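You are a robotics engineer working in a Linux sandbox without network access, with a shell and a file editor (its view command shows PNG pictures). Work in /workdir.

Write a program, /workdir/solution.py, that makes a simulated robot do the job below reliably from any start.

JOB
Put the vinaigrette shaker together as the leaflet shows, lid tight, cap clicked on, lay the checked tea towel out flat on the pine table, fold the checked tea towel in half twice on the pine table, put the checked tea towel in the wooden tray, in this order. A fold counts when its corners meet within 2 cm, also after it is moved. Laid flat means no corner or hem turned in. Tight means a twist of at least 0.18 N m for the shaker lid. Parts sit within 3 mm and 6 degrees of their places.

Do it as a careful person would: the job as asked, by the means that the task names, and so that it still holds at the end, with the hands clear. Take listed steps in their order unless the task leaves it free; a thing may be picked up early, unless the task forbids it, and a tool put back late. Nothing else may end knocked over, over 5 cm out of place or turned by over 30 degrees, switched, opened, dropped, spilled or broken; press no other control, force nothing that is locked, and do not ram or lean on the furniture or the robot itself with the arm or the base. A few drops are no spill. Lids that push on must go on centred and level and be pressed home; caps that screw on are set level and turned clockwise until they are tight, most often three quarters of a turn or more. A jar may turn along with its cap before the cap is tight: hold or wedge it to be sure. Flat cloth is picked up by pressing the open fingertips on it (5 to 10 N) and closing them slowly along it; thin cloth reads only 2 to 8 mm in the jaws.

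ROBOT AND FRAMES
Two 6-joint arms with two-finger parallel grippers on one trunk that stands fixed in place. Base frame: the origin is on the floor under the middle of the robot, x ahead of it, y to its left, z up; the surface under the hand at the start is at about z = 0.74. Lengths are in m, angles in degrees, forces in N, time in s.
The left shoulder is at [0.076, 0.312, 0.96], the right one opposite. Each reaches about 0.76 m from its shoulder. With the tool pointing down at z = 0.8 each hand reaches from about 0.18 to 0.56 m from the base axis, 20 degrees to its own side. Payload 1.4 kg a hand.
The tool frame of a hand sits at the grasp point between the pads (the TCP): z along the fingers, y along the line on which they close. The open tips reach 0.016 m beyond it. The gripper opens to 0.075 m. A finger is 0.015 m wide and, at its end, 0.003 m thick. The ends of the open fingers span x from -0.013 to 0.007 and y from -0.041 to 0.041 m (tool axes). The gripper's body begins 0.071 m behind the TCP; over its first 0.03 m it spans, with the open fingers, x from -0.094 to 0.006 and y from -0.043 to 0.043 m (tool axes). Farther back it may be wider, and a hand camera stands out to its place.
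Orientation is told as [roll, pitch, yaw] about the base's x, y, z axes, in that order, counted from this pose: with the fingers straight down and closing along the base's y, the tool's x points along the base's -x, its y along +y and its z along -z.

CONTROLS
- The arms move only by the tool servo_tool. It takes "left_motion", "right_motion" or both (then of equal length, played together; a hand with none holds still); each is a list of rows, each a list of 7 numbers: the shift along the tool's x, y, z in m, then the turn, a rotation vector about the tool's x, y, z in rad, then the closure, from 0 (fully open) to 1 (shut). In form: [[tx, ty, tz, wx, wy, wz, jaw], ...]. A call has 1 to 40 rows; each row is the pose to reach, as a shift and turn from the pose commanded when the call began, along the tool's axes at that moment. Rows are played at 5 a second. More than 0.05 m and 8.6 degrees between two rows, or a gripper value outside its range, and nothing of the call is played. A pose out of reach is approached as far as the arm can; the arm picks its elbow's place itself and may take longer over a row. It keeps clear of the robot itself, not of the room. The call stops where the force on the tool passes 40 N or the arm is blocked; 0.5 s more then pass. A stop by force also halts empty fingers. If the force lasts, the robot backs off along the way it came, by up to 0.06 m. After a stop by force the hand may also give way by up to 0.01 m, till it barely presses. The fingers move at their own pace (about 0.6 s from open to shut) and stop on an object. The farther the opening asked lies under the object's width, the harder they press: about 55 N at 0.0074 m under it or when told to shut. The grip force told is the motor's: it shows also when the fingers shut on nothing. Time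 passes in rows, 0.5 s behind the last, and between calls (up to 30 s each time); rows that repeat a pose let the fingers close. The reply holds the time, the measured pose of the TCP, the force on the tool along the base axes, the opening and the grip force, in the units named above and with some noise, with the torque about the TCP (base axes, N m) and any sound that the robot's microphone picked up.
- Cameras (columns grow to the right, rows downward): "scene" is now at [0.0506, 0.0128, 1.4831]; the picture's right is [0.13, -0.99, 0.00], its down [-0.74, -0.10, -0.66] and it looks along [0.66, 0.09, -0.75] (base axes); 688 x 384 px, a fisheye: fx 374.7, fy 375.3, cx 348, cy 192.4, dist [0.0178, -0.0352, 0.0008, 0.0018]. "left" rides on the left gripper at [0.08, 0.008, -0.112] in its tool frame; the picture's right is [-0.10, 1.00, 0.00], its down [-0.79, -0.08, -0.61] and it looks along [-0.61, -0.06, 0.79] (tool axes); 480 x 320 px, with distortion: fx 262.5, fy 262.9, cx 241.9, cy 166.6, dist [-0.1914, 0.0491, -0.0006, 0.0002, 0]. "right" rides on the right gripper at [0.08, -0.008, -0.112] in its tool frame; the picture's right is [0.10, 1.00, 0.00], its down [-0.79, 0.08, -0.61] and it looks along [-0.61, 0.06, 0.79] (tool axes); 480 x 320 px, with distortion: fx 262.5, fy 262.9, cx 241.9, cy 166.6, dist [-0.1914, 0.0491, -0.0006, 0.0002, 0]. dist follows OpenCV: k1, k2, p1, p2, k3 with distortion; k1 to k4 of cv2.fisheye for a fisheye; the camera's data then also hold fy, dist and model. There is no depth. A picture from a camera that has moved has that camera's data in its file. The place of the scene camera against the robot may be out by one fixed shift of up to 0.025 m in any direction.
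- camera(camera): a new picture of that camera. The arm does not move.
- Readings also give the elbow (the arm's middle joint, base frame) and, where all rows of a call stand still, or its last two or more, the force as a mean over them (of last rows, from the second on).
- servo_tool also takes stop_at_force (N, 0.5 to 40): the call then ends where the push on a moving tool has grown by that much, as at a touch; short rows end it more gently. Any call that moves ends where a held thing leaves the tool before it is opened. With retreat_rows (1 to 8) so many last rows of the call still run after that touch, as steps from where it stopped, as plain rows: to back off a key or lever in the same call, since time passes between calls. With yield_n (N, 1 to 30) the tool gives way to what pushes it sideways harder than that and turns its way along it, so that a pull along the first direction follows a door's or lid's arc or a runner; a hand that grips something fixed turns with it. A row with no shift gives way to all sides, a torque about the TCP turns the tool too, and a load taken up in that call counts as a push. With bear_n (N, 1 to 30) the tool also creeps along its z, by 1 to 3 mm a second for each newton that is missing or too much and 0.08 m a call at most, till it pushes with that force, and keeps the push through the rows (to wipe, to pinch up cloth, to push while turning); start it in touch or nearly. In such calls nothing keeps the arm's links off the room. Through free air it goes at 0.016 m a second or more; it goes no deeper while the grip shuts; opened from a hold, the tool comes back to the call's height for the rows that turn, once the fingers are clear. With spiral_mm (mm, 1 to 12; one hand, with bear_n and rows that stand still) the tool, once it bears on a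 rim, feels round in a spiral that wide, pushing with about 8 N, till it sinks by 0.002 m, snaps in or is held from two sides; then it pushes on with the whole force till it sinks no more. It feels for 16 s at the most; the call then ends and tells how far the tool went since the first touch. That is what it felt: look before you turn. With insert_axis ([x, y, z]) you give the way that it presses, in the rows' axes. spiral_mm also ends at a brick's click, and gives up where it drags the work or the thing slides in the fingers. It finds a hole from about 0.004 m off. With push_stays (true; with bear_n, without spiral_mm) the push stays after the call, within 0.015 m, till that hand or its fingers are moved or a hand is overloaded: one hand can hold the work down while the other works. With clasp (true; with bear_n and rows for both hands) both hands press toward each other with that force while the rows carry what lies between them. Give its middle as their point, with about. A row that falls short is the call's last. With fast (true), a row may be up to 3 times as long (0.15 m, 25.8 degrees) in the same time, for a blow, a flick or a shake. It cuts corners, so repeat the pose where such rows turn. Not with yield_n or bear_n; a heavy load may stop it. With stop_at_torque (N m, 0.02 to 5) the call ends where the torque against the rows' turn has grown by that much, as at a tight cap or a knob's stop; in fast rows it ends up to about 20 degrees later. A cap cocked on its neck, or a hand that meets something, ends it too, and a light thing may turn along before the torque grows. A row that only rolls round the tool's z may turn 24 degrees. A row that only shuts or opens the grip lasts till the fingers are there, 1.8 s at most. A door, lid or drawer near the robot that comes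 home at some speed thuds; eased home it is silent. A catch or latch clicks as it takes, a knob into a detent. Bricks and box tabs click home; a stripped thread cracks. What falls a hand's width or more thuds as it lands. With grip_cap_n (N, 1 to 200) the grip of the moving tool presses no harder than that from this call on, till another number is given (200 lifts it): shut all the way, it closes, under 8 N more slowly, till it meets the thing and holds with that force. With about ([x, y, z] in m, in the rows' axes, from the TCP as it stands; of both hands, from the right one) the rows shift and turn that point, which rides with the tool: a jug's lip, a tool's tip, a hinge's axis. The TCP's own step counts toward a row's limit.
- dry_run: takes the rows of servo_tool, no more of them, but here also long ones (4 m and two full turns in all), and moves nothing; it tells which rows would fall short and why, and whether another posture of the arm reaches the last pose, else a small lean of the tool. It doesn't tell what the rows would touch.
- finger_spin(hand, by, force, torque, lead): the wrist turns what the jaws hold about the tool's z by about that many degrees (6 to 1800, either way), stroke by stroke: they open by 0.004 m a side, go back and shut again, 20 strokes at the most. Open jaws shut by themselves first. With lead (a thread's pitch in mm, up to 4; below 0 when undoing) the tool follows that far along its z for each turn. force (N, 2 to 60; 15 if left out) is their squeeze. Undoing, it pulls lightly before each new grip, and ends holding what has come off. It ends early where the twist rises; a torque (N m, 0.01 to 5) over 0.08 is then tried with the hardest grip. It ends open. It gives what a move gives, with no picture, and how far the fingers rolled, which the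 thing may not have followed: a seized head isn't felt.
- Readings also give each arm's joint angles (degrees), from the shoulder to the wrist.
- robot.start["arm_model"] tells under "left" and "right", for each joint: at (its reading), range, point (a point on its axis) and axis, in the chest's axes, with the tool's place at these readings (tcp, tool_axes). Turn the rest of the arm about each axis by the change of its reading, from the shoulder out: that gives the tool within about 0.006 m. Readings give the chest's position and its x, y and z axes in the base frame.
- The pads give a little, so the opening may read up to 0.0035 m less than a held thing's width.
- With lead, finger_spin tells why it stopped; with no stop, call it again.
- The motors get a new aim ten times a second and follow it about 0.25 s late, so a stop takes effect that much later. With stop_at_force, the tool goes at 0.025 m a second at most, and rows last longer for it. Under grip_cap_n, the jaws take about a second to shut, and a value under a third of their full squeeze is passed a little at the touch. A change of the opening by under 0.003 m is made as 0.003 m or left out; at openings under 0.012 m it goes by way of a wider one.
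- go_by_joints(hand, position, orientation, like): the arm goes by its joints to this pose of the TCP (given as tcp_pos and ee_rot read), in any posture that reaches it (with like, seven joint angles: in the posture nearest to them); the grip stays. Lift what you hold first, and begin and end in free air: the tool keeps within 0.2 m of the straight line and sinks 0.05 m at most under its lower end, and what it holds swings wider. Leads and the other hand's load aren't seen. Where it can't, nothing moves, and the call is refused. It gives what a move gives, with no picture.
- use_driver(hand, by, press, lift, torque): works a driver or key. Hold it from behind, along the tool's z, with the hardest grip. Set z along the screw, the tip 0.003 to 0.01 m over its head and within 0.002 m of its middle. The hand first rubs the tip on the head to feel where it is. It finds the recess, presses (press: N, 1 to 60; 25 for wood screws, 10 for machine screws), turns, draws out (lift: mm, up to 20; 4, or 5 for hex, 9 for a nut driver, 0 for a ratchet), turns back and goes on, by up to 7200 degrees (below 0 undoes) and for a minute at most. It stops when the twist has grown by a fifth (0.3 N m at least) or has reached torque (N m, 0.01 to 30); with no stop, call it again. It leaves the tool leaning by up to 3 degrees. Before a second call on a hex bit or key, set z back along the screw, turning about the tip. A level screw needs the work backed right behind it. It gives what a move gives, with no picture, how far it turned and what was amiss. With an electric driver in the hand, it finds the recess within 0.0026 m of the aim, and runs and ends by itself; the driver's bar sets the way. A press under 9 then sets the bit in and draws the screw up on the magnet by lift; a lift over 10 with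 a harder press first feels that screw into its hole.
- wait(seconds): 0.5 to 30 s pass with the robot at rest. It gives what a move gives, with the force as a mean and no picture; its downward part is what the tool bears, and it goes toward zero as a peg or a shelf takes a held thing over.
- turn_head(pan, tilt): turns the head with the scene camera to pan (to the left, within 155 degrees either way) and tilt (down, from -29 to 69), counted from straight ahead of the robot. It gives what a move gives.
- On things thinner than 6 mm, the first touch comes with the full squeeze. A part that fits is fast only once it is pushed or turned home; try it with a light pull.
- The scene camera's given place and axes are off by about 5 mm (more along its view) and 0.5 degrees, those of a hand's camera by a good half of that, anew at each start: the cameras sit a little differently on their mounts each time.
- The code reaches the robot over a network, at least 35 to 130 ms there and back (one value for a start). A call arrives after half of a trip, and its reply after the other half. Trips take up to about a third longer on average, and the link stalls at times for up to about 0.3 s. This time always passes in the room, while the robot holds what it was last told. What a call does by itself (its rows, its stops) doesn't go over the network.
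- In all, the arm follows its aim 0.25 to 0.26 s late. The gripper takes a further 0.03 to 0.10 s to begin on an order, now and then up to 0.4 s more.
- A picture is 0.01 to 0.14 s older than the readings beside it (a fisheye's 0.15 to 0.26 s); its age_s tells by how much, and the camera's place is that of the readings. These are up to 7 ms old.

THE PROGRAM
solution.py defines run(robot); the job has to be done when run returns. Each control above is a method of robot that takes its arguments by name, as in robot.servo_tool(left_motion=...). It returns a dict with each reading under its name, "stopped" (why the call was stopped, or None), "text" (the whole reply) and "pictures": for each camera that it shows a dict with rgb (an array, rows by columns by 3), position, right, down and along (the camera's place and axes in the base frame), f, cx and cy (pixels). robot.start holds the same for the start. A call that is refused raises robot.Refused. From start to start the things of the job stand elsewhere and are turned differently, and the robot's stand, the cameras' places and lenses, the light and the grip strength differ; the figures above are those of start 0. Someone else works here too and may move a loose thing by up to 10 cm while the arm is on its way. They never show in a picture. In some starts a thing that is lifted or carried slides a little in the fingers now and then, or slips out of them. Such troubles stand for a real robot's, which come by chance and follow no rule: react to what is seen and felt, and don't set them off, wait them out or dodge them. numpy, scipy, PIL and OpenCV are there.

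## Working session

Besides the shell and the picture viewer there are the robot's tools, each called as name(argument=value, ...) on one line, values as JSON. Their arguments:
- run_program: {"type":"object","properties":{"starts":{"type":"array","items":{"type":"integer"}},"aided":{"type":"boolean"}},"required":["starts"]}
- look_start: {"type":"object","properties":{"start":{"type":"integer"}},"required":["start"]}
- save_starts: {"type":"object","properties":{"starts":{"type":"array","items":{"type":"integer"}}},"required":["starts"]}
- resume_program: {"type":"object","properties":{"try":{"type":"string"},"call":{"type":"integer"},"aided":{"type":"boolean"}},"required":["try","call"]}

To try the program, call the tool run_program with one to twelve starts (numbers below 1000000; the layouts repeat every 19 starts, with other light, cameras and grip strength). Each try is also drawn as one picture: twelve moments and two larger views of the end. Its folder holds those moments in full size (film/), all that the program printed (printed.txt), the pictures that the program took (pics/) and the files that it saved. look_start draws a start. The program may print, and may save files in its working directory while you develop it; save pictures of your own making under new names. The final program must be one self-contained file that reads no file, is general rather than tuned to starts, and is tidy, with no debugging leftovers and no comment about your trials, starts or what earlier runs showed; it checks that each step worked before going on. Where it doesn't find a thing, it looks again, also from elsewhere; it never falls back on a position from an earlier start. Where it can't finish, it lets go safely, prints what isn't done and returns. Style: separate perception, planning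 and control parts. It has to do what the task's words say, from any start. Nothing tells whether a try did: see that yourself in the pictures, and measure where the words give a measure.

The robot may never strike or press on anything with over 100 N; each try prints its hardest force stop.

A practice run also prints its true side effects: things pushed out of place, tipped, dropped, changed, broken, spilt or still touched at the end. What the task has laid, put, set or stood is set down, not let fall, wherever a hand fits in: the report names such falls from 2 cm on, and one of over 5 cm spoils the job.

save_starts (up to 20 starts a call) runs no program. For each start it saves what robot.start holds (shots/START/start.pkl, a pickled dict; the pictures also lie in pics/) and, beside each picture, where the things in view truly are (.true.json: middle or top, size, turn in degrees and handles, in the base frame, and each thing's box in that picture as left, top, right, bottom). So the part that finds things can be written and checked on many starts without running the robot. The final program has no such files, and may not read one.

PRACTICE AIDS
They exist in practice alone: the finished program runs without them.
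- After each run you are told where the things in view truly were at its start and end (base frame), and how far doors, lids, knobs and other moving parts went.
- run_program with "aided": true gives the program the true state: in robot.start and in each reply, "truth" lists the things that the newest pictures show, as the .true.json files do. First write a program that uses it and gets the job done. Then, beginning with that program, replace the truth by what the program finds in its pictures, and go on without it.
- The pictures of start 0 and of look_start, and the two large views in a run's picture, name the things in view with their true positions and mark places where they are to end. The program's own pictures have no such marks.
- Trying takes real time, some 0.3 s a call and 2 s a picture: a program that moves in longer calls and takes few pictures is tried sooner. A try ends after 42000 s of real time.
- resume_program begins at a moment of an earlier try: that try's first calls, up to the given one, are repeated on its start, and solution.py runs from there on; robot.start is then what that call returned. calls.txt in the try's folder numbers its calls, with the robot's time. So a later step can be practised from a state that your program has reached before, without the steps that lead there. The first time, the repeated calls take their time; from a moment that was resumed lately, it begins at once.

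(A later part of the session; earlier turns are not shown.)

```bash
cd /workdir/dev && grep -h -E "\] (lay1|fold1|iron1|lay2|fold2|iron2|pat2|flat) " ../runs/109_start{153,158,159,166,167}/trace.txt; python3 a1.py 109
```

```text
[297] flat 658 2 [5 13 16 1] [496 348 488 352] [606 601] 0.99
[326] lay1 0 15 0.02 0.01 0.004 0.4 [2 -12] [21 -15] z [1 1 1 4]
[330] lay1 1 45 0.02 0.01 0.004 0.9 [5 -9] [19 -12] z [1 1 1 4]
[334] lay1 2 45 0.05 0.01 0.004 0.15 [3 -8] [17 -9] z [1 1 1 3]
[338] lay1 3 40 0.025 0.015 0.008 0.4 [4 -9] [17 -12] z [1 1 1 4]
[346] fold1 0.056 1.5 [365, 248] [3 -2] [11 -8] z [1 1 1 4]
[364] iron1 [365, 248] [2 -3] [11 -8] z [1 1 1 4]
[388] lay2 0 15 0.02 0.01 0.014 0.4 [[-23 13] [-20 19] [4 4]] z [4 1 2 1] max 28
[392] lay2 1 15 0 0.02 0.014 0.15 [[-23 12] [-19 16] [4 4]] z [4 1 1 1] max 28
[396] lay2 2 45 0.02 0.02 0.014 0.15 [[-22 13] [-21 17] [2 6]] z [4 1 1 1] max 27
[400] lay2 3 40 0.025 0.015 0.008 0.4 [[-23 12] [-23 18] [0 6]] z [4 1 1 1] max 30
[406] fold2 20 0.006 3 0 [193, 249] [[-24 12] [-23 18] [-1 7]] z [4 1 1 1] max 30
[415] iron2 [196, 251] [[-30 17] [-31 21] [-7 11]] z [3 1 1 1] max 37
[424] pat2 [196, 251] [[-29 17] [-28 21] [-5 10]] z [1 1 1 1] max 35
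[283] flat 651 2 [2 1 4 1] [496 356 494 354] [617 602] 0.98
[316] lay1 0 45 0.02 0.01 0.004 0.15 [4 7] [1 3] z [1 2 1 4]
[320] lay1 1 15 0.05 0.01 0.014 0.15 [5 6] [0 4] z [1 2 1 4]
[324] lay1 2 45 0.02 0.01 0.014 0.15 [7 8] [1 5] z [1 2 1 3]
[328] lay1 3 40 0.025 0.015 0.008 0.4 [5 8] [3 5] z [1 3 1 4]
[336] fold1 0.056 4 [365, 248] [4 9] [1 5] z [1 2 1 4]
[361] lay2 0 45 0.02 0.02 0.014 0.15 [[-17 9] [-15 15] [13 3]] z [2 1 1 1] max 31
[365] lay2 1 45 0.05 0.01 0.004 0.9 [[-16 9] [-16 13] [-5 9]] z [3 2 1 1] max 21
[369] lay2 2 15 0.05 0.02 0.004 0.4 [[-17 8] [-17 10] [-5 7]] z [4 2 1 1] max 20
[373] lay2 3 40 0.025 0.015 0.008 0.4 [[-16 9] [-16 12] [-4 8]] z [5 2 1 1] max 20
[381] fold2 20 0.012 3 0.05 [187, 249] [[-17 7] [-17 11] [-7 8]] z [5 2 1 1] max 21
[390] iron2 [189, 251] [[-21 9] [-23 13] [-13 9]] z [5 4 1 1] max 27
[399] pat2 [189, 251] [[-20 9] [-22 14] [-12 10]] z [5 3 1 1] max 26
[214] flat 529 1 [6 13 1 1] [495 353 492 357] [609 606] 1.0
[248] lay1 0 45 0 0.02 0.014 0.15 [-1 -7] [7 -8] z [1 5 1 3]
[252] lay1 1 45 0 0.02 0.014 0.9 [-1 -6] [6 -7] z [1 5 1 2]
[256] lay1 2 15 0.02 0.01 0.004 0.4 [-1 -7] [6 -6] z [1 5 1 1]
[261] lay1 3 40 0.025 0.015 0.008 0.4 [-1 -7] [5 -7] z [1 5 1 2]
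[269] fold1 0.056 1.5 [364, 249] [0 -7] [5 -6] z [1 5 1 2]
[290] lay2 0 15 0 0.02 0.014 0.15 [[2 1] [1 12] [25 3]] z [6 1 1 1] max 26
[294] lay2 1 15 0.02 0.01 0.004 0.15 [[2 1] [2 9] [24 0]] z [8 1 1 2] max 25
[298] lay2 2 45 0.05 0.02 0.014 0.4 [[0 1] [0 10] [21 3]] z [7 1 1 2] max 22
[302] lay2 3 40 0.025 0.015 0.008 0.4 [[2 1] [0 9] [23 2]] z [7 1 1 2] max 25
[308] fold2 20 0.012 3 0 [187, 252] [[1 2] [-1 10] [22 2]] z [8 1 1 2] max 24
[318] iron2 [187, 252] [[1 2] [-2 11] [22 3]] z [8 1 1 2] max 25
[327] pat2 [187, 252] [[1 2] [-2 11] [21 3]] z [8 1 1 2] max 24
[335] flat 745 2 [4 1 1 1] [489 356 489 352] [609 597] 0.98
[366] flat 817 2 [5 1 1 1] [494 351 494 350] [612 600] 0.99
[400] lay1 0 45 0.02 0.02 0.004 0.9 [4 0] [14 -6] z [1 2 1 5]
[240] flat 526 2 [5 9 4 1] [493 349 495 353] [612 600] 0.99
[274] lay1 0 45 0.05 0.01 0.014 0.4 [5 -4] [10 -3] z [1 6 1 7]
[278] lay1 1 45 0 0.01 0.004 0.15 [5 -2] [7 -2] z [1 5 1 7]
[282] lay1 2 15 0.02 0.02 0.004 0.15 [3 -2] [10 -3] z [1 5 1 7]
[286] lay1 3 40 0.025 0.015 0.008 0.4 [1 -1] [9 -5] z [1 5 1 7]
[294] fold1 0.074 1.5 [363, 250] [1 -1] [9 -5] z [1 5 1 7]
[312] iron1 [363, 250] [1 -1] [8 -4] z [1 5 1 6]
[337] lay2 0 15 0.05 0.01 0.014 0.15 [[-53 121] [42 146] [8 -5]] z [2 1 1 1] max 154
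[341] lay2 1 15 0.02 0.02 0.004 0.4 [[-23 120] [35 152] [12 -6]] z [1 1 1 1] max 160
[345] lay2 2 45 0.05 0.01 0.004 0.4 [[-45 136] [36 157] [7 -5]] z [2 2 1 1] max 164
[349] lay2 3 40 0.025 0.015 0.008 0.4 [[-35 138] [30 156] [13 -4]] z [1 1 1 1] max 162
[357] fold2 20 0.006 3 0.05 [215, 252] [[-33 140] [36 152] [15 -11]] z [1 1 1 1] max 165
[366] iron2 [215, 252] [[-34 140] [35 152] [14 -12]] z [1 1 1 1] max 165
[375] pat2 [215, 253] [[-33 139] [37 151] [16 -12]] z [1 1 1 1] max 165
T:the left hand has no hold 2 | 155:161 0.62(180)>0.38(240) | 164:332 0.99(6)>0.52(145)
T:the right hand has no hold 3 | 152:208 0.96(14)>0.39(224) | 152:277 0.39(224)>0.19(283) | 161:284 0.95(39)>0.47(207)
astride-1 2 | 156:341 0.98(29)>0.97(42) | 163:428 0.97(24)>0.97(8)
astride1 11 | 153:275 0.98(29)>0.99(10) | 154:258 0.89(114)>0.98(12) | 156:219 0.96(50)>0.99(23) | 156:277 0.98(16)>0.97(28) | 156:378 0.97(42)>0.93(28) | 163:356 0.97(17)>0.95(23) | 164:259 0.89(59)>0.97(36) | 166:222 0.99(19)>0.97(45) | 166:280 0.97(44)>0.93(48) | 166:312 0.93(48)>0.96(16) | 167:218 0.98(16)>1.0(2)
blunt-1 2 | 153:222 0.93(56)>0.97(33) | 155:336 0.88(57)>0.93(33)
blunt1 3 | 153:176 0.81(142)>0.93(56) | 155:304 0.98(27)>0.88(57) | 161:222 0.98(18)>0.95(39)
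open:lay1 14 | 152:154 0.16(317)>0.96(12) | 153:138 0.17(322)>0.81(142) | 154:207 0.16(320)>0.89(114) | 155:246 0.38(240)>0.95(42) | 156:159 0.17(309)>0.95(57) | 158:259 0.35(200)>0.98(2) | 159:189 0.36(183)>0.97(9) | 161:169 0.17(316)>0.96(26) | 161:371 0.47(207)>0.69(149) | 163:165 0.16(318)>0.63(228) | 163:289 0.41(152)>0.97(17) | 164:217 0.16(319)>0.89(59) | 166:164 0.16(318)>0.92(41) | 167:161 0.17(316)>0.95(32)
open:none 5 | 152:333 0.19(283)>0.36(158) | 155:134 0.15(323)>0.62(180) | 158:185 0.16(319)>0.35(200) | 159:117 0.16(315)>0.36(183) | 163:208 0.63(228)>0.41(152)
pat 19 | 152:179 0.96(12)>0.96(14) | 153:245 0.97(33)>0.98(29) | 153:297 0.99(10)>0.99(7) | 154:281 0.98(12)>0.99(4) | 155:270 0.95(42)>0.98(27) | 156:183 0.95(57)>0.96(50) | 156:243 0.99(23)>0.98(16) | 156:300 0.97(28)>0.98(29) | 158:283 0.98(2)>0.98(1) | 159:214 0.97(9)>1.0(3) | 161:192 0.96(26)>0.98(18) | 163:381 0.95(23)>0.97(24) | 164:282 0.97(36)>0.99(6) | 166:189 0.92(41)>0.99(19) | 166:245 0.97(45)>0.97(44) | 166:335 0.96(16)>0.98(6) | 166:366 0.98(6)>0.99(1) | 167:185 0.95(32)>0.98(16) | 167:240 1.0(2)>0.99(2)
```

```bash
cd /workdir/dev && cat a2.py; python3 a2.py 2>&1 | tail -60
```

```text
"""per-corner movement during F2's gather"""
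from env import *
import glob
for d in sorted(g for p in sys.argv[1:] for g in glob.glob(f'/workdir/runs/{p}*')):
    r=d.split('/')[-1]
    if 'held2' not in open(d+'/trace.txt').read(): continue
    L=load_log(r)
    def cs(n): 
        v=[v for v in L['views'] if v.call<=n and 'checked tea towel' in v.truth][-1]; return np.array(v.truth['checked tea towel']['own_corners'])
    for i,l in enumerate(L['lines']):
        if 'held2' in l:
            n=int(l[1:l.index(']')]); m=[int(x[1:x.index(']')]) for x in L['lines'][:i] if '] ridge left' in x][-1]
            a,b=cs(m),cs(n)
            print(r,n,'before',mm(a-a.mean(0)*(1,1,0)-(0,0,TABLE)),'\n    moved',mm(b-a))
            c0=L.get('call0',0)
            for k in range(m,n):
                name,arg,rep=L['calls'][k-c0]
                if name=='servo_tool':
                    R=Rotation.from_euler('xyz',rep['right_ee_rot'],degrees=True).as_matrix()@np.diag([-1,1,-1]); tip=np.array(rep['right_tcp_pos'])+R@TIPS
                    if 'right_motion' in arg: print('     ',k+1,round(rep['time'],1),mm(tip-a.mean(0)*(1,1,0)-(0,0,TABLE)),rep['right_force'],rep['right_opening'],rep['right_grip_force'],rep['stopped'])
```

```bash
cd /workdir/dev && cat > b2.py <<'E'
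"""per-corner movement during F2's gather; order NR FR NL FL"""
from env import *
import glob
for d in sorted(g for p in sys.argv[1:] for g in glob.glob(f'/workdir/runs/{p}*')):
    r=d.split('/')[-1]
    if 'held2' not in open(d+'/trace.txt').read(): continue
    L=load_log(r)
    def cs(n): 
        v=[v for v in L['views'] if v.call<=n and 'checked tea towel' in v.truth][-1]; return np.array(v.truth['checked tea towel']['own_corners'])
    N=lambda x:int(x[1:x.index(']')])
    for i,l in enumerate(L['lines']):
        if 'held2' in l:
            n=N(l); j=[k for k,x in enumerate(L['lines'][:i]) if '] ridge left' in x][-1]; m=N(L['lines'][j])
            a,b=cs(m),cs(n); o=np.lexsort((-a[:,2],a[:,0]>a[:,0].mean())); a,b=a[o],b[o]
            print(r,n,'corner',o,'before',mm(a-a.mean(0)*(1,1,0)-(0,0,TABLE)),'\n    moved',mm(b-a))
            for x in L['lines'][j-1:i+6]:
                if x.split()[1] in('pressed','level','pinched','hangs','lies'): print('     ',x[:170])
            c0=L.get('call0',0); out=[]
            for k in range(m,n):
                name,arg,rep=L['calls'][k-c0]
                if name=='servo_tool':
                    R=Rotation.from_euler('xyz',rep['right_ee_rot'],degrees=True).as_matrix()@np.diag([-1,1,-1]); tip=np.array(rep['right_tcp_pos'])+R@TIPS
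                    out.append((round(rep['time'],1),mm(tip-a.mean(0)*(1,1,0)-(0,0,TABLE)),rep['right_force'],rep['right_opening']))
            print('     ',*out[-3:])
E
python3 b2.py 107 108 109
```

```text
108_start134 256 corner [0 1 2 3] before [[-177, 24, 18], [-169, 30, 11], [176, -24, 1], [172, -31, 1]] 
    moved [[33, -5, -1], [28, -3, 1], [-24, 5, 0], [-33, 6, 2]]
      [251] pressed [([-5, -2, 5], (15.2)), ([-3, 4, -1], (14.9))]
      [252] level [[4, 4], [-18, 0]]
      [256] pinched [('right', 0.0035, 81, 9, 'holds c1 at [-129.   17.    4.]'), ('left', 0.0034, -98, 8, 'holds c1 at [-171. -198.    9.]')]
      [260] hangs uv [[0, 0], [8, 6], [44, 16], [33, 5]] z [14, 14, 1, 11] max 48
      (564.2, [-7, 8, 3], [0.8, -1.5, 16.0], 0.0688) (573.2, [-8, 9, 2], [-0.7, -1.6, 16.6], 0.0072) (574.5, [-9, 9, 5], [2.4, 1.1, -0.1], 0.0035)
108_start135 449 corner [2 3 0 1] before [[-169, 34, 1], [-171, 22, 1], [176, -37, 6], [163, -18, 1]] 
    moved [[21, -15, 0], [36, -13, 2], [-25, 7, 0], [-22, 7, 0]]
      [440] pressed [([0, 0, 7], (9.8)), ([1, 0, 1], (8.2))]
      [445] level [[39, 32, 25, 21, 20, -4], [-34, -15, -11, -12, -7, -11]]
      [449] pinched [('right', 0.0034, 82, 9, 'holds c1 at [132. -20. -14.]'), ('left', 0.0057, -99, 9, 'holds c1 at [ 107. -217.  -18.]')]
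      [453] hangs uv [[23, -19], [0, 0], [26, 7], [-9, -14]] z [24, 31, 7, 24] max 44
      (1028.7, [5, 12, 3], [-2.4, -0.2, 8.8], 0.0691) (1031.7, [9, 14, 3], [-0.7, -0.4, 9.9], 0.0034) (1033.1, [12, 16, 11], [2.9, 0.2, -1.1], 0.0034)
108_start137 572 corner [3 2 0 1] before [[-168, 2, 19], [-180, -3, 1], [174, 1, 14], [173, 0, 5]] 
    moved [[41, -2, -2], [41, -6, 0], [-31, 1, -1], [-26, 3, 0]]
      [566] pressed [([-3, -2, 0], (16.2)), ([-3, 1, -2], (16.9))]
      [568] level [[35, 21, -5], [-20, -2, -1]]
      [572] pinched [('right', 0.004, 92, 28, 'holds c3 at [-130.   -7.    4.]'), ('left', 0.0029, -89, 8, 'holds c3 at [-119. -217.   14.]')]
      [576] hangs uv [[54, -5], [29, -4], [27, -8], [0, 0]] z [21, 18, 14, 39] max 57
      (1273.3, [1, 6, 2], [-2.8, -0.4, 17.7], 0.0688) (1277.3, [3, 7, 2], [-1.2, 0.7, 17.1], 0.0047) (1278.7, [8, 10, 14], [3.1, 1.8, -0.6], 0.004)
108_start139 414 corner [0 1 2 3] before [[-181, 32, 2], [-166, 23, 2], [179, -28, 5], [168, -26, 1]] 
    moved [[29, -3, -1], [32, -1, -1], [-51, -2, -1], [-15, 7, 0]]
      [407] pressed [([-1, -1, 8], (12.1)), ([-1, 1, 0], (9.8))]
      [409] level [[34, 18, 11], [-26, -4, 0]]
      [414] pinched [('right', 0.0043, 81, 14, 'holds c2 at [122. -64. -23.]'), ('left', 0.0077, -99, 10, 'holds c1 at [-171. -194.   -6.]')]
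      [418] hangs uv [[12, 4], [0, 0], [22, -10], [12, 1]] z [1, 21, 18, 1] max 25
      (978.0, [4, 16, 3], [0.1, 1.5, 5.4], 0.0131) (980.0, [6, 27, 4], [-1.4, -1.4, 2.3], 0.0045) (981.4, [10, 36, 20], [-0.3, 0.1, -1.0], 0.0043)
108_start150 358 corner [0 1 3 2] before [[-185, 20, 3], [-155, 35, 1], [161, -28, 6], [180, -26, 4]] 
    moved [[17, -3, -1], [18, -2, 0], [-23, 6, -3], [-21, 7, -3]]
      [351] pressed [([0, 0, 6], (11.5)), ([-3, -1, -1], (7.1))]
      [354] level [[26, 15, 14, 4], [-24, -5, 5, -4]]
      [358] pinched [('right', 0.0088, 81, 9, 'holds c1 at [-125.   24.  -13.]'), ('left', 0.0037, -99, 9, 'holds c1 at [-165. -174.   -2.]')]
      [362] hangs uv [[-22, -13], [16, 82], [134, 149], [0, 0]] z [22, 1, 1, 28] max 225
      (815.1, [-9, -1, 1], [-1.7, -1.8, 11.5], 0.0557) (818.7, [-10, -1, 1], [-2.9, -2.0, 10.2], 0.009) (819.9, [-12, -1, 8], [1.5, 0.3, -1.9], 0.0088)
109_start153 382 corner [2 3 0 1] before [[-173, 31, 1], [-176, 30, 1], [170, -35, 4], [180, -26, 1]] 
    moved [[17, 3, 0], [35, -8, 1], [-30, 10, 1], [-19, 15, 0]]
      [376] pressed [([-3, 1, 5], (20.2)), ([-3, 0, 0], (21.0))]
      [377] level [[32, 3], [-20, -11]]
      [382] pinched [('right', 0.0035, 80, 28, 'holds c3 at [-138.   17.  -19.]'), ('left', 0.0031, -100, 8, 'holds c3 at [-173. -197.   -7.]')]
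      [386] hangs uv [[14, 0], [4, 16], [3, 13], [0, 0]] z [46, 32, 32, 57] max 30
      (879.8, [-6, 6, 2], [-1.0, -1.9, 5.6], 0.0562) (881.8, [-5, 0, 1], [-2.8, 1.8, 15.3], 0.0039) (883.2, [-1, 2, 14], [-0.5, 0.7, -1.2], 0.0035)
109_start158 355 corner [3 2 0 1] before [[-174, 2, 2], [-182, 7, 1], [181, -5, 4], [176, -3, 1]] 
    moved [[64, -22, 0], [54, -23, 0], [-31, 7, 2], [-26, 8, 0]]
      [348] pressed [([-3, 1, 3], (19.6)), ([-3, 1, -2], (20.2))]
      [350] level [[33, 21, 5], [-28, -21, 15]]
      [355] pinched [('right', 0.0044, 88, 30, 'holds c3 at [-116.  -36.  -25.]'), ('left', 0.0036, -93, 10, 'holds c3 at [-102. -236.  -15.]')]
      [359] hangs uv [[12, 1], [13, 10], [-1, 8], [0, 0]] z [51, 39, 40, 63] max 29
      (849.2, [-2, 17, 5], [-0.8, -0.5, 5.6], 0.0168) (851.3, [-1, 13, 5], [-2.5, 2.0, 5.2], 0.0044) (852.7, [11, 16, 24], [0.0, 0.2, -1.7], 0.0044)
109_start159 284 corner [0 1 3 2] before [[-182, -3, 5], [-174, -4, 1], [174, 2, 2], [182, 6, 1]] 
    moved [[29, 5, 0], [26, 5, 0], [-34, -4, -1], [-30, -2, 0]]
      [278] pressed [([-2, -2, 1], (20.1)), ([-3, -1, -2], (19.4))]
      [279] level [[37, 9], [-35, 9]]
      [284] pinched [('right', 0.0032, 88, 27, 'holds c1 at [-144.   -3.  -19.]'), ('left', 0.0032, -90, 10, 'holds c3 at [ 137. -222.  -17.]')]
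      [288] hangs uv [[-11, -5], [-1, 0], [-3, 9], [0, 0]] z [39, 36, 25, 43] max 22
      (716.2, [-3, 10, 3], [-0.9, -1.0, 5.7], 0.0266) (718.3, [-6, 4, 3], [0.0, 0.9, 4.8], 0.0032) (719.7, [-4, 3, 17], [-0.9, 0.3, -2.1], 0.0032)
109_start167 331 corner [3 2 0 1] before [[-176, 28, 5], [-175, 29, 1], [173, -32, 6], [178, -25, 1]] 
    moved [[31, 0, -2], [12, 13, 1], [-32, 8, 0], [-4, 16, 2]]
      [324] pressed [([2, -4, 3], (21.0)), ([-1, 2, 0], (20.5))]
      [327] level [[34, 29, 17, 3], [-33, -4, -5, -3]]
      [331] pinched [('right', 0.003, 78, 29, 'holds c3 at [-139.   24.   -9.]'), ('left', 0.0035, -99, 8, 'holds c3 at [-178. -196.   -0.]')]
      [335] hangs uv [[17, -2], [107, 128], [31, 112], [0, 0]] z [41, 1, 7, 43] max 172
      (768.6, [0, 0, -1], [-2.6, -3.2, 21.4], 0.0718) (776.8, [-4, 5, 0], [-2.0, -1.7, 21.1], 0.0031) (778.2, [-3, 4, 7], [1.0, 0.7, -0.6], 0.003)
```

```bash
cd /workdir/dev && cat w3.py && cat > b3.py <<'E'
from env import *
ims=[]
for r in sys.argv[1:]:
    r=glob.glob(f'/workdir/runs/{r}*')[0].split('/')[-1]; L=load_log(r); n=[s[0] for k,s in L['states'].items() if 'held2' in k][0]
    vs=[v for v in L['views'] if v.call<=n and not v.fisheye][-4:]
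    for v in (vs[0],vs[2]):
        im=v.rgb.copy() if v is vs[0] else cv2.resize(v.rgb[100:260,140:380],None,fx=2,fy=2,interpolation=cv2.INTER_CUBIC); cv2.putText(im,f'{r} {v.call}',(5,20),0,0.6,(0,0,255),2); ims.append(im)
show(ims,4,1.0)
E
python3 b3.py 109_start153 109_start158 109_start159 109_start167 108_start134 108_start137
```

```text
"""w3.py RUNNO word,word cols scale START:FROM-TO ... : scene views before trace words"""
from env import *
from v9 import mark
ims=[]; logs={}
for a in sys.argv[5:]:
    s,r=a.split(':'); lo,hi=map(int,r.split('-')); 
    if s not in logs: logs={s:load_log(f'{sys.argv[1]}_start{s}')}
    L=logs[s]
    for l in L['lines']:
        if l.split(' ')[1:2] and l.split(' ')[1] in sys.argv[2].split(','):
            n=int(l[1:l.index(']')])
            if not lo<=n<=hi: continue
            vs=[v for v in L['views'] if v.fisheye and v.call<=n]
            im=cv2.resize(mark(vs[-1])[70:384,110:590],(600,392),interpolation=cv2.INTER_CUBIC)
            cv2.putText(im,f"{s}:{n} {l.split(' ')[1]}",(4,24),0,0.9,(255,255,0),2); ims.append(im)
print(len(ims)); show(ims[:36],int(sys.argv[3]),float(sys.argv[4]))
```

View /workdir/view/a.png

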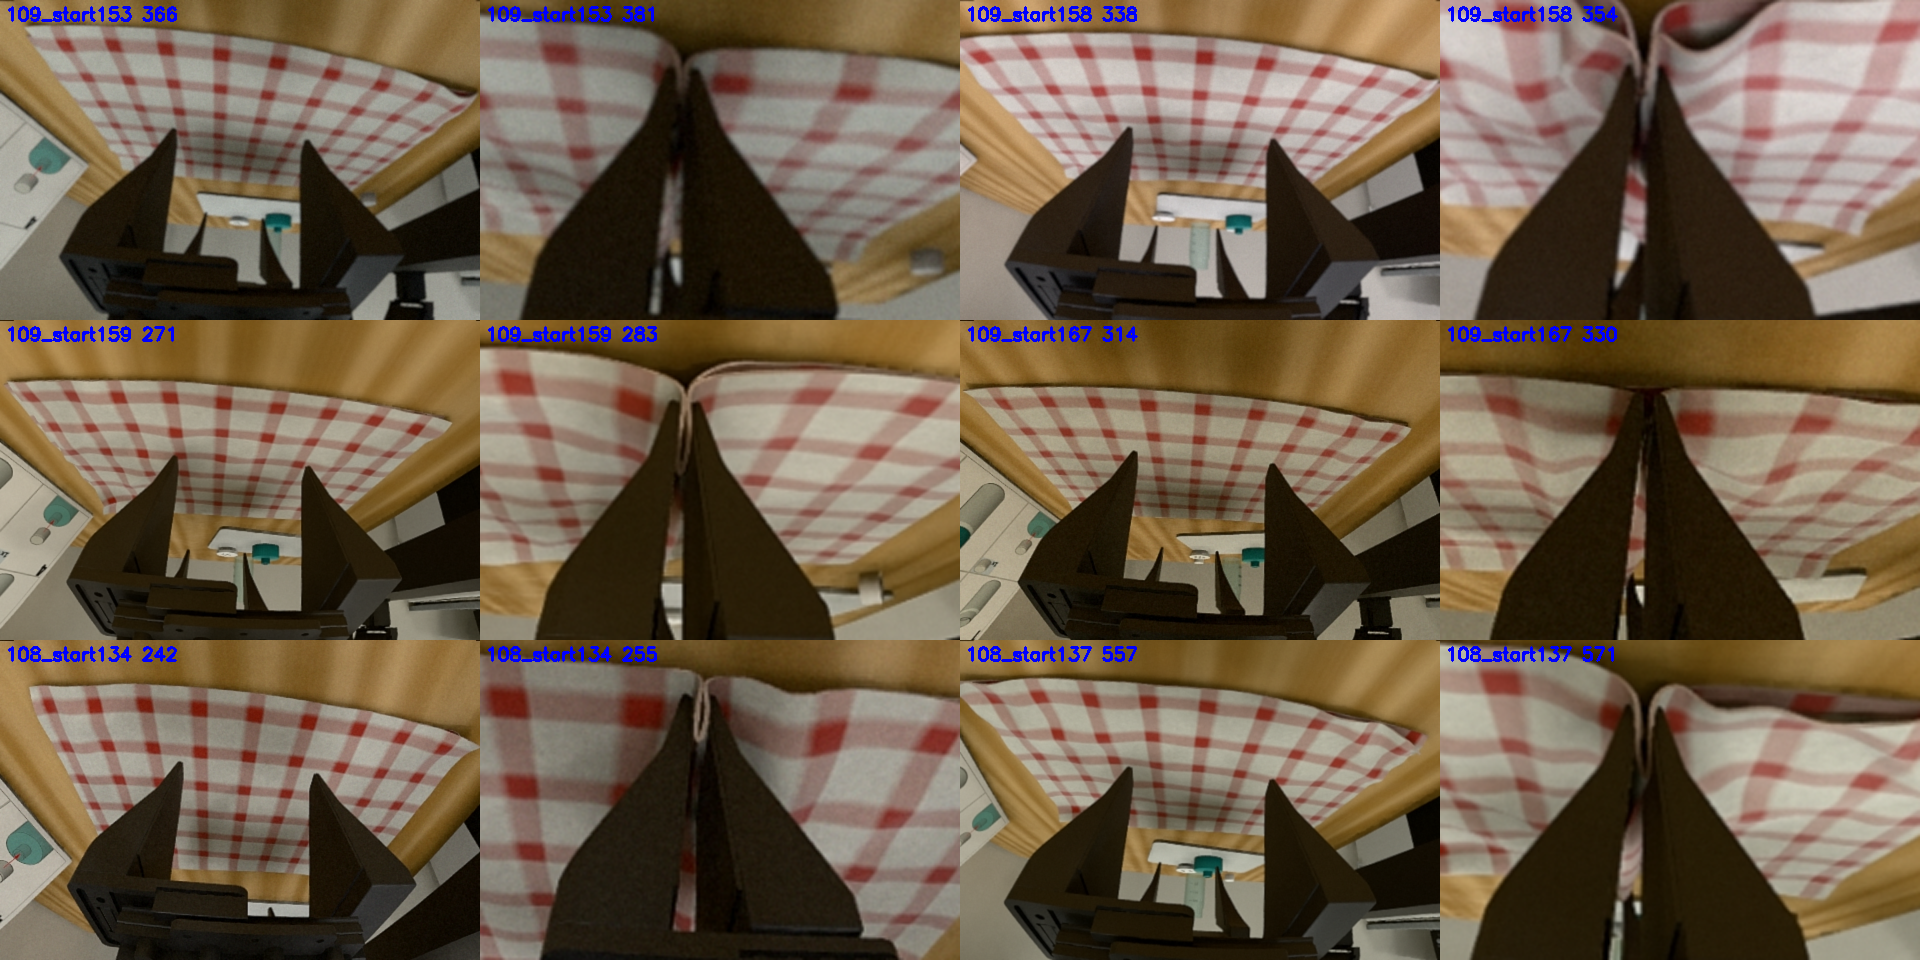

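```bash
cd /workdir/dev && cat src/40_control.py; cat mk.sh; sed -n 1,37p src/50_job.py
```

```text
# ======================================================================================
# Control
# ======================================================================================

class Arm:
    """One arm: its calibration, its last reading, and the aim that its servo holds."""

    def __init__(self, name, start):
        self.name = name
        self.side = 1 if name == "left" else -1
        self.chain = Chain(self.side)
        self.errors = np.zeros(9)
        self.read(start)
        self.rated_mount = self.chain.forward(self.q).inverse().then(camera_pose(start["pictures"][name]))
        self.mount = self.rated_mount
        self.aim, self.goal = self.q.copy(), self.q.copy()
        self.course = np.zeros(6)
        self.trim = np.zeros((2, 6))
        self.unsure = np.ones(6, bool)
        self.gap = self.opening
        self.load = np.zeros(3)

    def read(self, reply):
        axes = Rotation.from_euler("xyz", reply[self.name + "_ee_rot"], degrees=True).as_matrix()
        self.q = self.chain.inverse(Pose(vec(reply[self.name + "_tcp_pos"]), axes @ FINGERS_DOWN))
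        self.force = vec(reply.get(self.name + "_mean force", reply[self.name + "_force"]))
        self.torque = vec(reply[self.name + "_torque"])
        self.opening = reply[self.name + "_opening"]

    @property
    def pose(self):
        return self.chain.true_pose(self.q, self.errors)

    @property
    def target(self):
        """The pose that the arm was last sent to."""
        return self.chain.true_pose(self.goal, self.errors)

    def joints_for(self, pose):
        return self.chain.reading_for(pose, self.errors)

    def margin(self, pose):
        return self.chain.margin(self.joints_for(pose))

    def outward(self, point):
        """The bearing of a point from this arm's base."""
        return bearing(point - self.chain.base)

    def lead(self, q, course):
        """What the aim has to be ahead by for joints that move the way of `course`."""
        trim = np.where(course > 0, self.trim[0], self.trim[1])
        return course * self.chain.play(q) + abs(course) * trim

    def learn(self, run_in):
        """After a move through free air, takes in how far the joints really trailed."""
        moved = (run_in * self.course > 0.5) & (abs(self.course) > 0.99)
        miss = np.where(moved, self.aim - self.q - self.lead(self.q, self.course), 0)
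        astray = self.unsure | (abs(miss) > 1)
        self.aim = self.aim - np.where(astray, miss, 0)
        for row, way in enumerate((self.course > 0, self.course < 0)):
            self.trim[row] = np.clip(self.trim[row] + np.where(way & ~astray, 0.7 * miss, 0), -1, 1)
        self.unsure &= ~moved

    def check_aim(self):
        """Long moves magnify small errors. Where the joints trail by more than friction explains, the aim is set right."""
        aim = self.q + self.lead(self.q, self.course) + self.chain.deflection(self.q, self.load)
        if abs(self.aim - aim).max() > 3 and norm(self.force + self.load) < 5:
            trace("aim", self.name, (self.aim - aim).round(1))  #DBG
            self.aim = aim
            self.unsure[:] = True

    def lose_aim(self):
        """The robot has set a new aim by itself: it is guessed from the force on the tool."""
        self.aim = self.q + self.chain.deflection(self.q, -self.force * (norm(self.force) > 4))
        self.goal = self.q.copy()
        self.course, self.load = np.zeros(6), np.zeros(3)
        self.unsure[:] = True


@dataclass
class Step:
    """One row for one arm: joint angles, the opening, and the force that the tool pushes with."""
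    q: np.ndarray
    gap: float
    push: np.ndarray


class Rig:
    """Moves the arms to true poses and takes pictures with true camera poses."""

    ROW_SHIFT, ROW_TURN = 0.048, 8.3

    def __init__(self, robot):
        self.robot = robot
        self.left, self.right = self.arms = Arm("left", robot.start), Arm("right", robot.start)
        self.scene_error = np.zeros(6)
        self.sounds = []
        RIG[0] = self  #DBG

    def other(self, arm):
        return self.left if arm is self.right else self.right

    def call(self, name, **arguments):
        reply = getattr(self.robot, name)(**arguments)
        for arm in self.arms:
            arm.read(reply)
        self.sounds += [line for line in reply["text"].splitlines() if line.startswith("heard")]
        return reply

    def look(self, arm=None):
        """A picture by this arm's camera, or by the scene camera."""
        name = arm.name if arm else "scene"
        picture = self.robot.camera(camera=name)["pictures"][name]
        if arm is None:
            return View(picture, corrected(camera_pose(picture), self.scene_error))
        arm.q = arm.chain.inverse(camera_pose(picture).then(arm.rated_mount.inverse()))
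        return View(picture, arm.pose.then(arm.mount), arm.q, arm.pose)

    def play(self, tracks, hold=2, free=True, **options):
        """Plays tracks of equal length, {arm: [Step]}. Tells whether a stop asked for in `options` came."""
        rows = {arm: self._rows(arm, steps + steps[-1:] * hold) for arm, steps in tracks.items()}
        rows = self._refined(rows)
        count = len(next(iter(rows.values()))) - 1
        for first in range(0, count, 40):
            batch = {arm: track[first:first + 41] for arm, track in rows.items()}
            motions = {arm.name + "_motion": self._relative(arm, track) for arm, track in batch.items()}
            for arm, track in batch.items():
                arm.aim, arm.course, step = track[-1]
                arm.goal, arm.gap, arm.load = step.q, step.gap, step.push
            if self._servo(list(batch), motions, options):
                return True
            for arm, track in batch.items():
                if free:
                    arm.check_aim()
                if "bear_n" in options:
                    arm.lose_aim()
                elif free and hold and first + 40 >= count and not arm.load.any() and norm(arm.force) < 4:
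                    arm.learn(arm.goal - track[max(len(track) - hold - 5, 0)][2].q)
        return False

    def _servo(self, arms, motions, options):
        reply = self.call("servo_tool", **motions, **options)
        stopped = reply["stopped"]
        if stopped or "out of reach" in reply["text"]:
            for arm in arms:
                arm.lose_aim()
        if max(map(float, re.findall(r"short by ([\d.]+) m", reply["text"])), default=0) > 0.012:
            raise Trouble("the arm fell short of its way")
        if stopped and "left the tool" in stopped:
            raise Dropped(stopped)
        if stopped and not {"stop_at_force", "stop_at_torque"} & set(options):
            raise Trouble(f"the arm was stopped: {stopped}")
        return bool(stopped)

    @staticmethod
    def _rows(arm, steps):
        """The aims that make the soft, sticky joints pass through the steps."""
        rows, course, last = [(arm.aim, arm.course, Step(arm.goal, arm.gap, arm.load))], arm.course, arm.goal
        for step in steps:
            course = np.clip(course + (step.q - last) / 0.06, -1, 1)
            last = step.q
            aim = step.q + arm.lead(step.q, course) + arm.chain.deflection(step.q, step.push)
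            rows.append((np.clip(aim, Chain.LOW + 0.5, Chain.HIGH - 0.5), course, step))
        return rows

    def _refined(self, rows):
        """Splits rows that are longer than the servo takes."""
        parts = 1
        for arm, track in rows.items():
            poses = [arm.chain.forward(row[0]) for row in track]
            sizes = [max(norm(b.p - a.p) / self.ROW_SHIFT, norm(rotvec_of(a.R.T @ b.R)) / self.ROW_TURN)
                     for a, b in zip(poses, poses[1:])]
            parts = np.maximum(parts, np.ceil(sizes)).astype(int)
        return {arm: track[:1] + [(a[0] + (b[0] - a[0]) * k / n, b[1], b[2])
                                  for a, b, n in zip(track, track[1:], parts) for k in range(1, n + 1)]
                for arm, track in rows.items()}

    def _relative(self, arm, track):
        origin = arm.chain.forward(track[0][0]).inverse()
        rows = []
        for aim, _, step in track[1:]:
            pose = origin.then(arm.chain.forward(aim))
            closure = min(max(1 - step.gap / WIDEST, 0), 1)
            rows.append(vec(pose.p, np.radians(rotvec_of(pose.R)), closure).tolist())
        return rows

    def follow(self, routes, pace=0.03, gap=None, push=None, least=1, **options):
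        """Takes the arms together along {arm: [Pose]}, by their joints from pose to pose."""
        knots = {}
        for arm, poses in routes.items():
            joints = [arm.joints_for(pose) for pose in poses]
            if min(arm.chain.margin(q) for q in joints) < 0:
                raise Trouble(f"a pose is out of the {arm.name} arm's reach")
            knots[arm] = np.array([arm.goal] + joints)
        lengths = np.max([[self._length(arm, a, b, pace) for a, b in zip(q, q[1:])]
                          for arm, q in knots.items()], axis=0)
        marks = np.r_[0, np.cumsum(lengths + 1e-6)]
        count = max(least, math.ceil(marks[-1]) + (marks[-1] > 2))
        shares = np.arange(1, count + 1) / count
        places = marks[-1] * (shares - 0.06 * np.sin(2 * np.pi * shares))
        tracks = {}
        for arm, q in knots.items():
            joints = np.array([np.interp(places, marks, column) for column in q.T]).T
            end_gap = arm.gap if gap is None else gap
            end_push = np.zeros(3) if push is None else push[arm]
            tracks[arm] = [Step(row, arm.gap + (end_gap - arm.gap) * share, arm.load + (end_push - arm.load) * share)
                           for row, share in zip(joints, shares)]
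        return self.play(tracks, **options)

    @staticmethod
    def _length(arm, a, b, pace):
        """The number of rows that the way between two postures takes."""
        poses = [arm.chain.forward(a + (b - a) * share) for share in (0, 0.5, 1)]
        return sum(max(norm(v.p - u.p) / pace, norm(rotvec_of(u.R.T @ v.R)) / 5.8) for u, v in zip(poses, poses[1:]))

    def straight(self, goals, **options):
        """Takes the tools together in straight lines to {arm: Pose}."""
        count = max(math.ceil(max(norm(pose.p - arm.target.p) / 0.02, norm(rotvec_of(arm.target.R.T @ pose.R)) / 8))
                    for arm, pose in goals.items()) or 1
        return self.follow({arm: [arm.target.toward(pose, k / count) for k in range(1, count + 1)]
                            for arm, pose in goals.items()}, **options)

    def settle(self, goals, within=0.001, tries=6, way=-UP):
        """Works off what friction has left between the tools and {arm: Pose}, across `way`.

        Tiny moves stick and slip, so the joints back off and ease in again, from the side that
        suits a further move along `way`.
        """
        for attempt in range(tries + 1):
            tracks = {}
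            for arm, pose in goals.items():
                wanted, error = arm.joints_for(pose), pose.p - arm.pose.p
                if norm(error - 0.7 * way * (error @ way)) > within * (1 + attempt / 8) or abs(wanted - arm.q).max() > 1:
                    run_in = wanted - arm.joints_for(pose.shifted(-0.008 * way))
                    run_in = np.where(run_in < -0.1, -1, 1) * np.clip(abs(run_in), 0.8, 2)
                    tracks[arm] = [Step(wanted - run_in * share, arm.gap, np.zeros(3))
                                   for share in (1.0, 1.1, 1.1, 1.1, 1.03, 0.55, 0.22, 0.07, 0)]
            trace("settle", [round(1000 * norm((pose.p - arm.pose.p)[:2]), 1) for arm, pose in goals.items()], level=2)  #DBG
            if not tracks or attempt == tries:
                break
            self.play(tracks)

    def nudge(self, goals):
        """Moves the aims of pressing tools a little, by just as much as takes their targets to {arm: Pose}."""
        motions = {}
        for arm, pose in goals.items():
            change = arm.joints_for(pose) - arm.goal
            track = [(arm.aim + change * share, arm.course, Step(arm.goal, arm.gap, arm.load)) for share in (0, 1, 1, 1, 1)]
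            arm.aim, arm.goal = arm.aim + change, arm.goal + change
            motions[arm.name + "_motion"] = self._relative(arm, track)
        self._servo(list(goals), motions, {})

    def grip(self, arms, gap, rows=1, hold=2, **options):
        """Sets the opening while the arms keep their aims."""
        motions = {}
        for arm in arms:
            gaps = np.linspace(arm.gap, gap, rows + 1)[1:].tolist() + [gap] * hold
            motions[arm.name + "_motion"] = [[0.0] * 6 + [min(max(1 - g / WIDEST, 0), 1)] for g in gaps]
            arm.gap = gap
        self._servo(arms, motions, options)

    def relax(self, *arms):
        """Stops pushing, where the tools are."""
        self.follow({arm: [arm.pose] for arm in arms}, least=3, free=False)

    def travel(self, arm, pose, height=OVERHEAD, **options):
        """Goes up, over everything at this height, and down to a pose; short ways stay as low as their ends."""
        if norm((pose.p - arm.target.p)[:2]) < 0.02:
            height = max(pose.p[2], arm.target.p[2])
        if arm.target.p[2] < height - 0.02:
            top = overhead(arm, arm.target, height)
            self.straight({arm: top}, hold=0)
        self.follow({arm: [overhead(arm, pose, height), pose]}, **options)
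#!/bin/bash
# mk.sh LIB CLASS 'body' RUN:CHECKPOINT...
cd /workdir/dev; cat $1 > /tmp/x.py; printf 'def body(robot):\n    job=resume(robot,%s); rig=job.rig; L,R=rig.arms\n    %s\n' "$2" "$3" >> /tmp/x.py; shift 3; python3 build.py /tmp/x.py "$@"


# ======================================================================================
# The job
# ======================================================================================

def park(rig, *arms):
    rig.follow({arm: [parking(arm)] for arm in arms or rig.arms}, pace=0.04, gap=WIDEST)


def calibrate(rig):
    """Calibrates arms and cameras. Returns the table's layout and the views of the board."""
    park(rig)
    rig.call("turn_head", pan=0, tilt=58)
    overview = rig.look()
    board, tray = find_board(overview), find_tray(overview)
    if board is None or tray is None:
        raise Trouble("the board or the tray is not to be seen")
    fit = Calibration(rig.arms, board, tray)
    fit.add(None, overview, fit.BOARD, fit.TRAY)
    tours = {rig.right: [(pose, fit.TRAY) for pose in tray_viewpoints(rig.right, tray)], rig.left: []}
    for arm, tour in tours.items():
        for pose, slab in tour + [(pose, fit.BOARD) for pose in board_viewpoints(arm, board)]:
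            rig.follow({arm: [pose]}, hold=3)
            fit.add(arm, rig.look(arm), slab)
        park(rig, arm)
    fit.solve((40, 25, 12, 6), [fit.BOARD])
    fit.solve((16, 10, 6, 3, 3), [fit.BOARD, fit.TRAY])
    trace("calibrated", fit.x.round(1), [fit.support(arm) for arm in (None, *rig.arms)])  #DBG
    keep("fit", rig.arms, board, tray)  #DBG
    rig.scene_error = fit.scene_error(fit.x)
    for arm in rig.arms:
        arm.errors, arm.mount = fit.errors(arm, fit.x), fit.mount(arm, fit.x)
    for shot in fit.shots:
        shot.view.pose = fit.camera(shot.arm, shot.view, fit.x)
    layout = Layout(overview, fit.slab(fit.BOARD, fit.x), fit.slab(fit.TRAY, fit.x))
    return layout, [shot.view for shot in fit.shots if fit.BOARD in shot.cues]
```

```bash
cd /workdir/dev && sed -n '9,21p' y3.py > y4.py && cat >> y4.py <<'E'
C0=[None,0]
def st(job,word,look=True):
    if look: job.rig.look(job.rig.right)
    d=(rel(C0[1])-C0[0])[[1,0,3,2]]*np.c_[[1,1,-1,-1],np.ones((4,2))]; R=job.rig.right
    trace(word,terse(mm(R.opening),mm(job.rig.left.opening),round(R.force[2]),'u',mm(d[:,0]),'v',mm(d[:,1]),'slip',mm(d[::2,0]-d[1::2,0])),level=0)
def G(job,force=12,gap=0.074,inset=0.02,pitch=10,steps=(0.06,0.045,0.03,0.02,0.013,0),rows=3,rise=0,cap=200,pull=3,wipe=0,show=True):
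    rig=job.rig; S=Sheet(job.survey(),0); a=C(); ORD[0]=np.lexsort((a[:,2],a[:,0]>a[:,0].mean())); C0[:]=rel(S.yaw),S.yaw
    def pinch(inwards,sags):
        for g in steps:
            job.work_jaws({a:a.target for a in rig.arms},g,rows=rows); st(job,g)
        if steps[-1]:
            rig.straight({a:a.pose.raised(rise) for a in rig.arms},pace=0.006); st(job,'risen')
            with contextlib.suppress(Dropped): rig.grip(rig.arms,0,hold=6,grip_cap_n=cap)
            st(job,'shut')
        else: rig.straight({a:a.pose.raised(0.006) for a in rig.arms},pace=0.01); st(job,'up')
        job.grips.update({arm:Grip(station_of(arm),inward,sags[arm]) for arm,inward in inwards.items()})
    job.pinch=pinch; job.RIDGE_GAP,job.RIDGE_FORCE=gap,force; drop,crease,way=job.take_again(S,inset,pitch); drop+=rise
    for h in (0.04,0.09)*show: job.lift_doubled(h,pull); st(job,h)
    span=job.lift_doubled(drop+0.045,pull)
    job.lay_doubled(span,drop,crease,way,pull,40,0.04,0.015); trace('lay',two(),level=0)
    job.leave_crease(way,wipe); S=Sheet(job.survey(),way); trace('fold2',mm(S.size),two(),level=0); mark('fold2',job)
E
head -14 y4.py; python3 dry.py y4.py Folder 'G(job)' 109_start159:afold1 | tail -4; ./mk.sh y4.py Folder 'G(job)' 109_start159:afold1
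```

```text
RNG=np.random.default_rng(1)
def pick(*a): return a[RNG.integers(len(a))]
ORD=[np.arange(4)]
def order():
    a=C(); ORD[0]=np.argsort((a[:,0]>a[:,0].mean())*2+(a[:,1]<a[:,1].mean()))
def rel(way):
    c=C()[ORD[0]]; return np.c_[c@np.array([heading(way),heading(way+90)]).T,c[:,2]-TABLE]
def terse(*a): return str(a).replace(',','').replace("'",'')[1:-1]
def one(way=80):
    c=rel(way); return terse(mm((c[0]-c[1])[:2]),mm((c[2]-c[3])[:2]),'z',mm(c[:,2]))
def two(way=-35):
    c=rel(way)[[1,0,2,3]]; return terse(mm((c[1:]-c[0])[:,:2]),'z',mm(c[:,2]),'max',mm(norm(c[:,None]-c).max()))
def looks(job,tip,inward):
C0=[None,0]
resume 109_start159 call 269 t 692.8Traceback (most recent call last):
  File "/workdir/dev/dry.py", line 6, in <module>
    g=vars(sol_dev); g.update(job=job,rig=rig,L=L,R=R); exec(open(sys.argv[1]).read(),g); exec(sys.argv[3],g); print('rows',rig.rows)
                                                        ~~~~^^^^^^^^^^^^^^^^^^^^^^^^^^^^
  File "<string>", line 14
    C0=[None,0]
    ^^
IndentationError: expected an indented block after function definition on line 13
Traceback (most recent call last):
  File "/workdir/dev/build.py", line 19, in <module>
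    compile(s, 'solution.py', 'exec'); open('/workdir/solution.py', 'w').write(s)
    ~~~~~~~^^^^^^^^^^^^^^^^^^^^^^^^^^
  File "solution.py", line 3202
    C0=[None,0]
    ^^
IndentationError: expected an indented block after function definition on line 3201
```

```bash
cd /workdir/dev && sed -i '13d' y4.py && python3 dry.py y4.py Folder 'G(job); G(job,steps=(0.014,),rise=0.01,cap=4)' 109_start159:afold1 | tail -4; ./mk.sh y4.py Folder 'G(job)' 109_start159:afold1
```

```text
[0] 0.09 2 2 0 u [0 0 0 0] v [0 0 0 0] slip [0 0]
[0] lay [[6 3] [292 216] [289 208]] z [5 1 1 2] max 363
[0] fold2 [364, 249] [[6 3] [292 216] [289 208]] z [5 1 1 2] max 363
rows 439
resume 109_start159 call 269 t 692.8
```

resume_program(try="109_start159", call=269, aided=true)

```text
start 159: the program ran to its end; ended at 781 s after 46 calls; force stops 0; side effects: none; picture: runs/110_start159/film.png
truly, at the start (base frame, m): vinaigrette shaker middle [0.412, 0.199, 0.807], turned 68.0 degrees; strainer insert middle [0.397, 0.331, 0.754], turned -109.0 degrees; shaker lid middle [0.308, 0.271, 0.766], turned 86.0 degrees; spout cap middle [0.28, 0.192, 0.753], turned -58.0 degrees; checked tea towel middle [0.34, -0.112, 0.767], its own corners [[0.363, -0.172, 0.741], [0.219, -0.064, 0.741], [0.258, -0.163, 0.745], [0.501, -0.062, 0.741]], 16% lying open; pine table top [0.535, -0.1, 0.74], turned -90.0 degrees; linen tray top [0.331, -0.417, 0.745], turned -102.0 degrees; prep board middle [0.312, 0.282, 0.743], turned -100.0 degrees; wooden tray middle [0.331, -0.417, 0.755], turned -102.0 degrees
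truly, at the end (base frame, m): vinaigrette shaker middle [0.346, 0.449, 0.8], turned 108.0 degrees; strainer insert middle [0.397, 0.331, 0.754], turned -109.0 degrees; shaker lid middle [0.315, 0.288, 0.766], turned 83.0 degrees; spout cap middle [0.242, 0.142, 0.753], turned 121.0 degrees; checked tea towel middle [0.428, -0.062, 0.745], its own corners [[0.286, -0.116, 0.746], [0.288, -0.111, 0.741], [0.292, -0.097, 0.741], [0.306, -0.117, 0.741]], 26% lying open; pine table top [0.535, -0.1, 0.74], turned -90.0 degrees; linen tray top [0.331, -0.417, 0.745], turned -102.0 degrees; wooden tray middle [0.331, -0.417, 0.755], turned -102.0 degrees; prep board middle [0.312, 0.282, 0.743], turned -100.0 degrees
[283] 0.06 59 59 13 u [6 6 9 9] v [1 0 -2 -2] slip [0 0]
[285] 0.045 44 44 14 u [13 13 16 16] v [1 0 -2 -2] slip [0 0]
[287] 0.03 28 28 14 u [23 24 24 25] v [0 -1 -2 -2] slip [-1 -1]
[289] 0.02 19 20 14 u [27 27 28 28] v [0 -1 -1 -1] slip [0 0]
[292] 0.013 13 13 5 u [27 26 29 28] v [2 2 0 1] slip [1 1]
[295] 0 4 3 5 u [28 25 33 26] v [1 2 0 3] slip [3 7]
[297] up 4 3 -1 u [26 24 39 33] v [2 3 -3 0] slip [2 6]
[300] 0.04 4 3 -2 u [43 40 42 36] v [-4 -3 -3 0] slip [3 6]
[303] 0.09 4 3 -2 u [89 86 81 74] v [-6 -6 -4 -2] slip [3 7]
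[309] lay [[0 4] [-3 16] [18 7]] z [6 1 1 1] max 23
[315] fold2 [188, 250] [[-1 5] [-6 19] [17 11]] z [6 1 1 1] max 24
real 287 calls 315
```

```bash
cd /workdir/dev; ./mk.sh y4.py Folder 'G(job,steps=(0.014,),rows=5,rise=0.012,cap=5)' 109_start159:afold1
```

```text
resume 109_start159 call 269 t 692.8
```

resume_program(try="109_start159", call=269, aided=true)

```text
start 159: the program ran to its end; ended at 777 s after 38 calls; force stops 0; side effects: none; picture: runs/111_start159/film.png
truly, at the start (base frame, m): vinaigrette shaker middle [0.412, 0.199, 0.807], turned 68.0 degrees; strainer insert middle [0.397, 0.331, 0.754], turned -109.0 degrees; shaker lid middle [0.308, 0.271, 0.766], turned 86.0 degrees; spout cap middle [0.28, 0.192, 0.753], turned -58.0 degrees; checked tea towel middle [0.34, -0.112, 0.767], its own corners [[0.363, -0.172, 0.741], [0.219, -0.064, 0.741], [0.258, -0.163, 0.745], [0.501, -0.062, 0.741]], 16% lying open; pine table top [0.535, -0.1, 0.74], turned -90.0 degrees; linen tray top [0.331, -0.417, 0.745], turned -102.0 degrees; prep board middle [0.312, 0.282, 0.743], turned -100.0 degrees; wooden tray middle [0.331, -0.417, 0.755], turned -102.0 degrees
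truly, at the end (base frame, m): vinaigrette shaker middle [0.346, 0.449, 0.8], turned 108.0 degrees; strainer insert middle [0.397, 0.331, 0.754], turned -109.0 degrees; shaker lid middle [0.315, 0.288, 0.766], turned 83.0 degrees; spout cap middle [0.239, 0.146, 0.753], turned 121.0 degrees; checked tea towel middle [0.419, -0.018, 0.75], its own corners [[0.279, -0.098, 0.747], [0.274, 0.013, 0.741], [0.384, -0.025, 0.741], [0.301, -0.093, 0.747]], 30% lying open; pine table top [0.535, -0.1, 0.74], turned -90.0 degrees; linen tray top [0.331, -0.417, 0.745], turned -102.0 degrees; wooden tray middle [0.331, -0.417, 0.755], turned -102.0 degrees; prep board middle [0.312, 0.282, 0.743], turned -100.0 degrees
[285] 0.014 13 13 3 u [31 28 30 29] v [-1 -1 -2 -1] slip [3 1]
[287] risen 13 12 -1 u [28 25 29 28] v [3 3 -1 -1] slip [3 1]
[289] shut 2 10 0 u [28 25 29 28] v [4 4 -1 -1] slip [3 1]
[292] 0.04 2 10 -2 u [27 25 28 27] v [4 4 0 1] slip [2 1]
[295] 0.09 2 4 -1 u [61 53 50 49] v [1 9 3 8] slip [8 1]
[301] lay [[-61 90] [47 119] [18 16]] z [7 1 1 6] max 128
[307] fold2 [244, 258] [[-68 88] [44 120] [15 17]] z [7 1 1 7] max 128
real 226 calls 307
```

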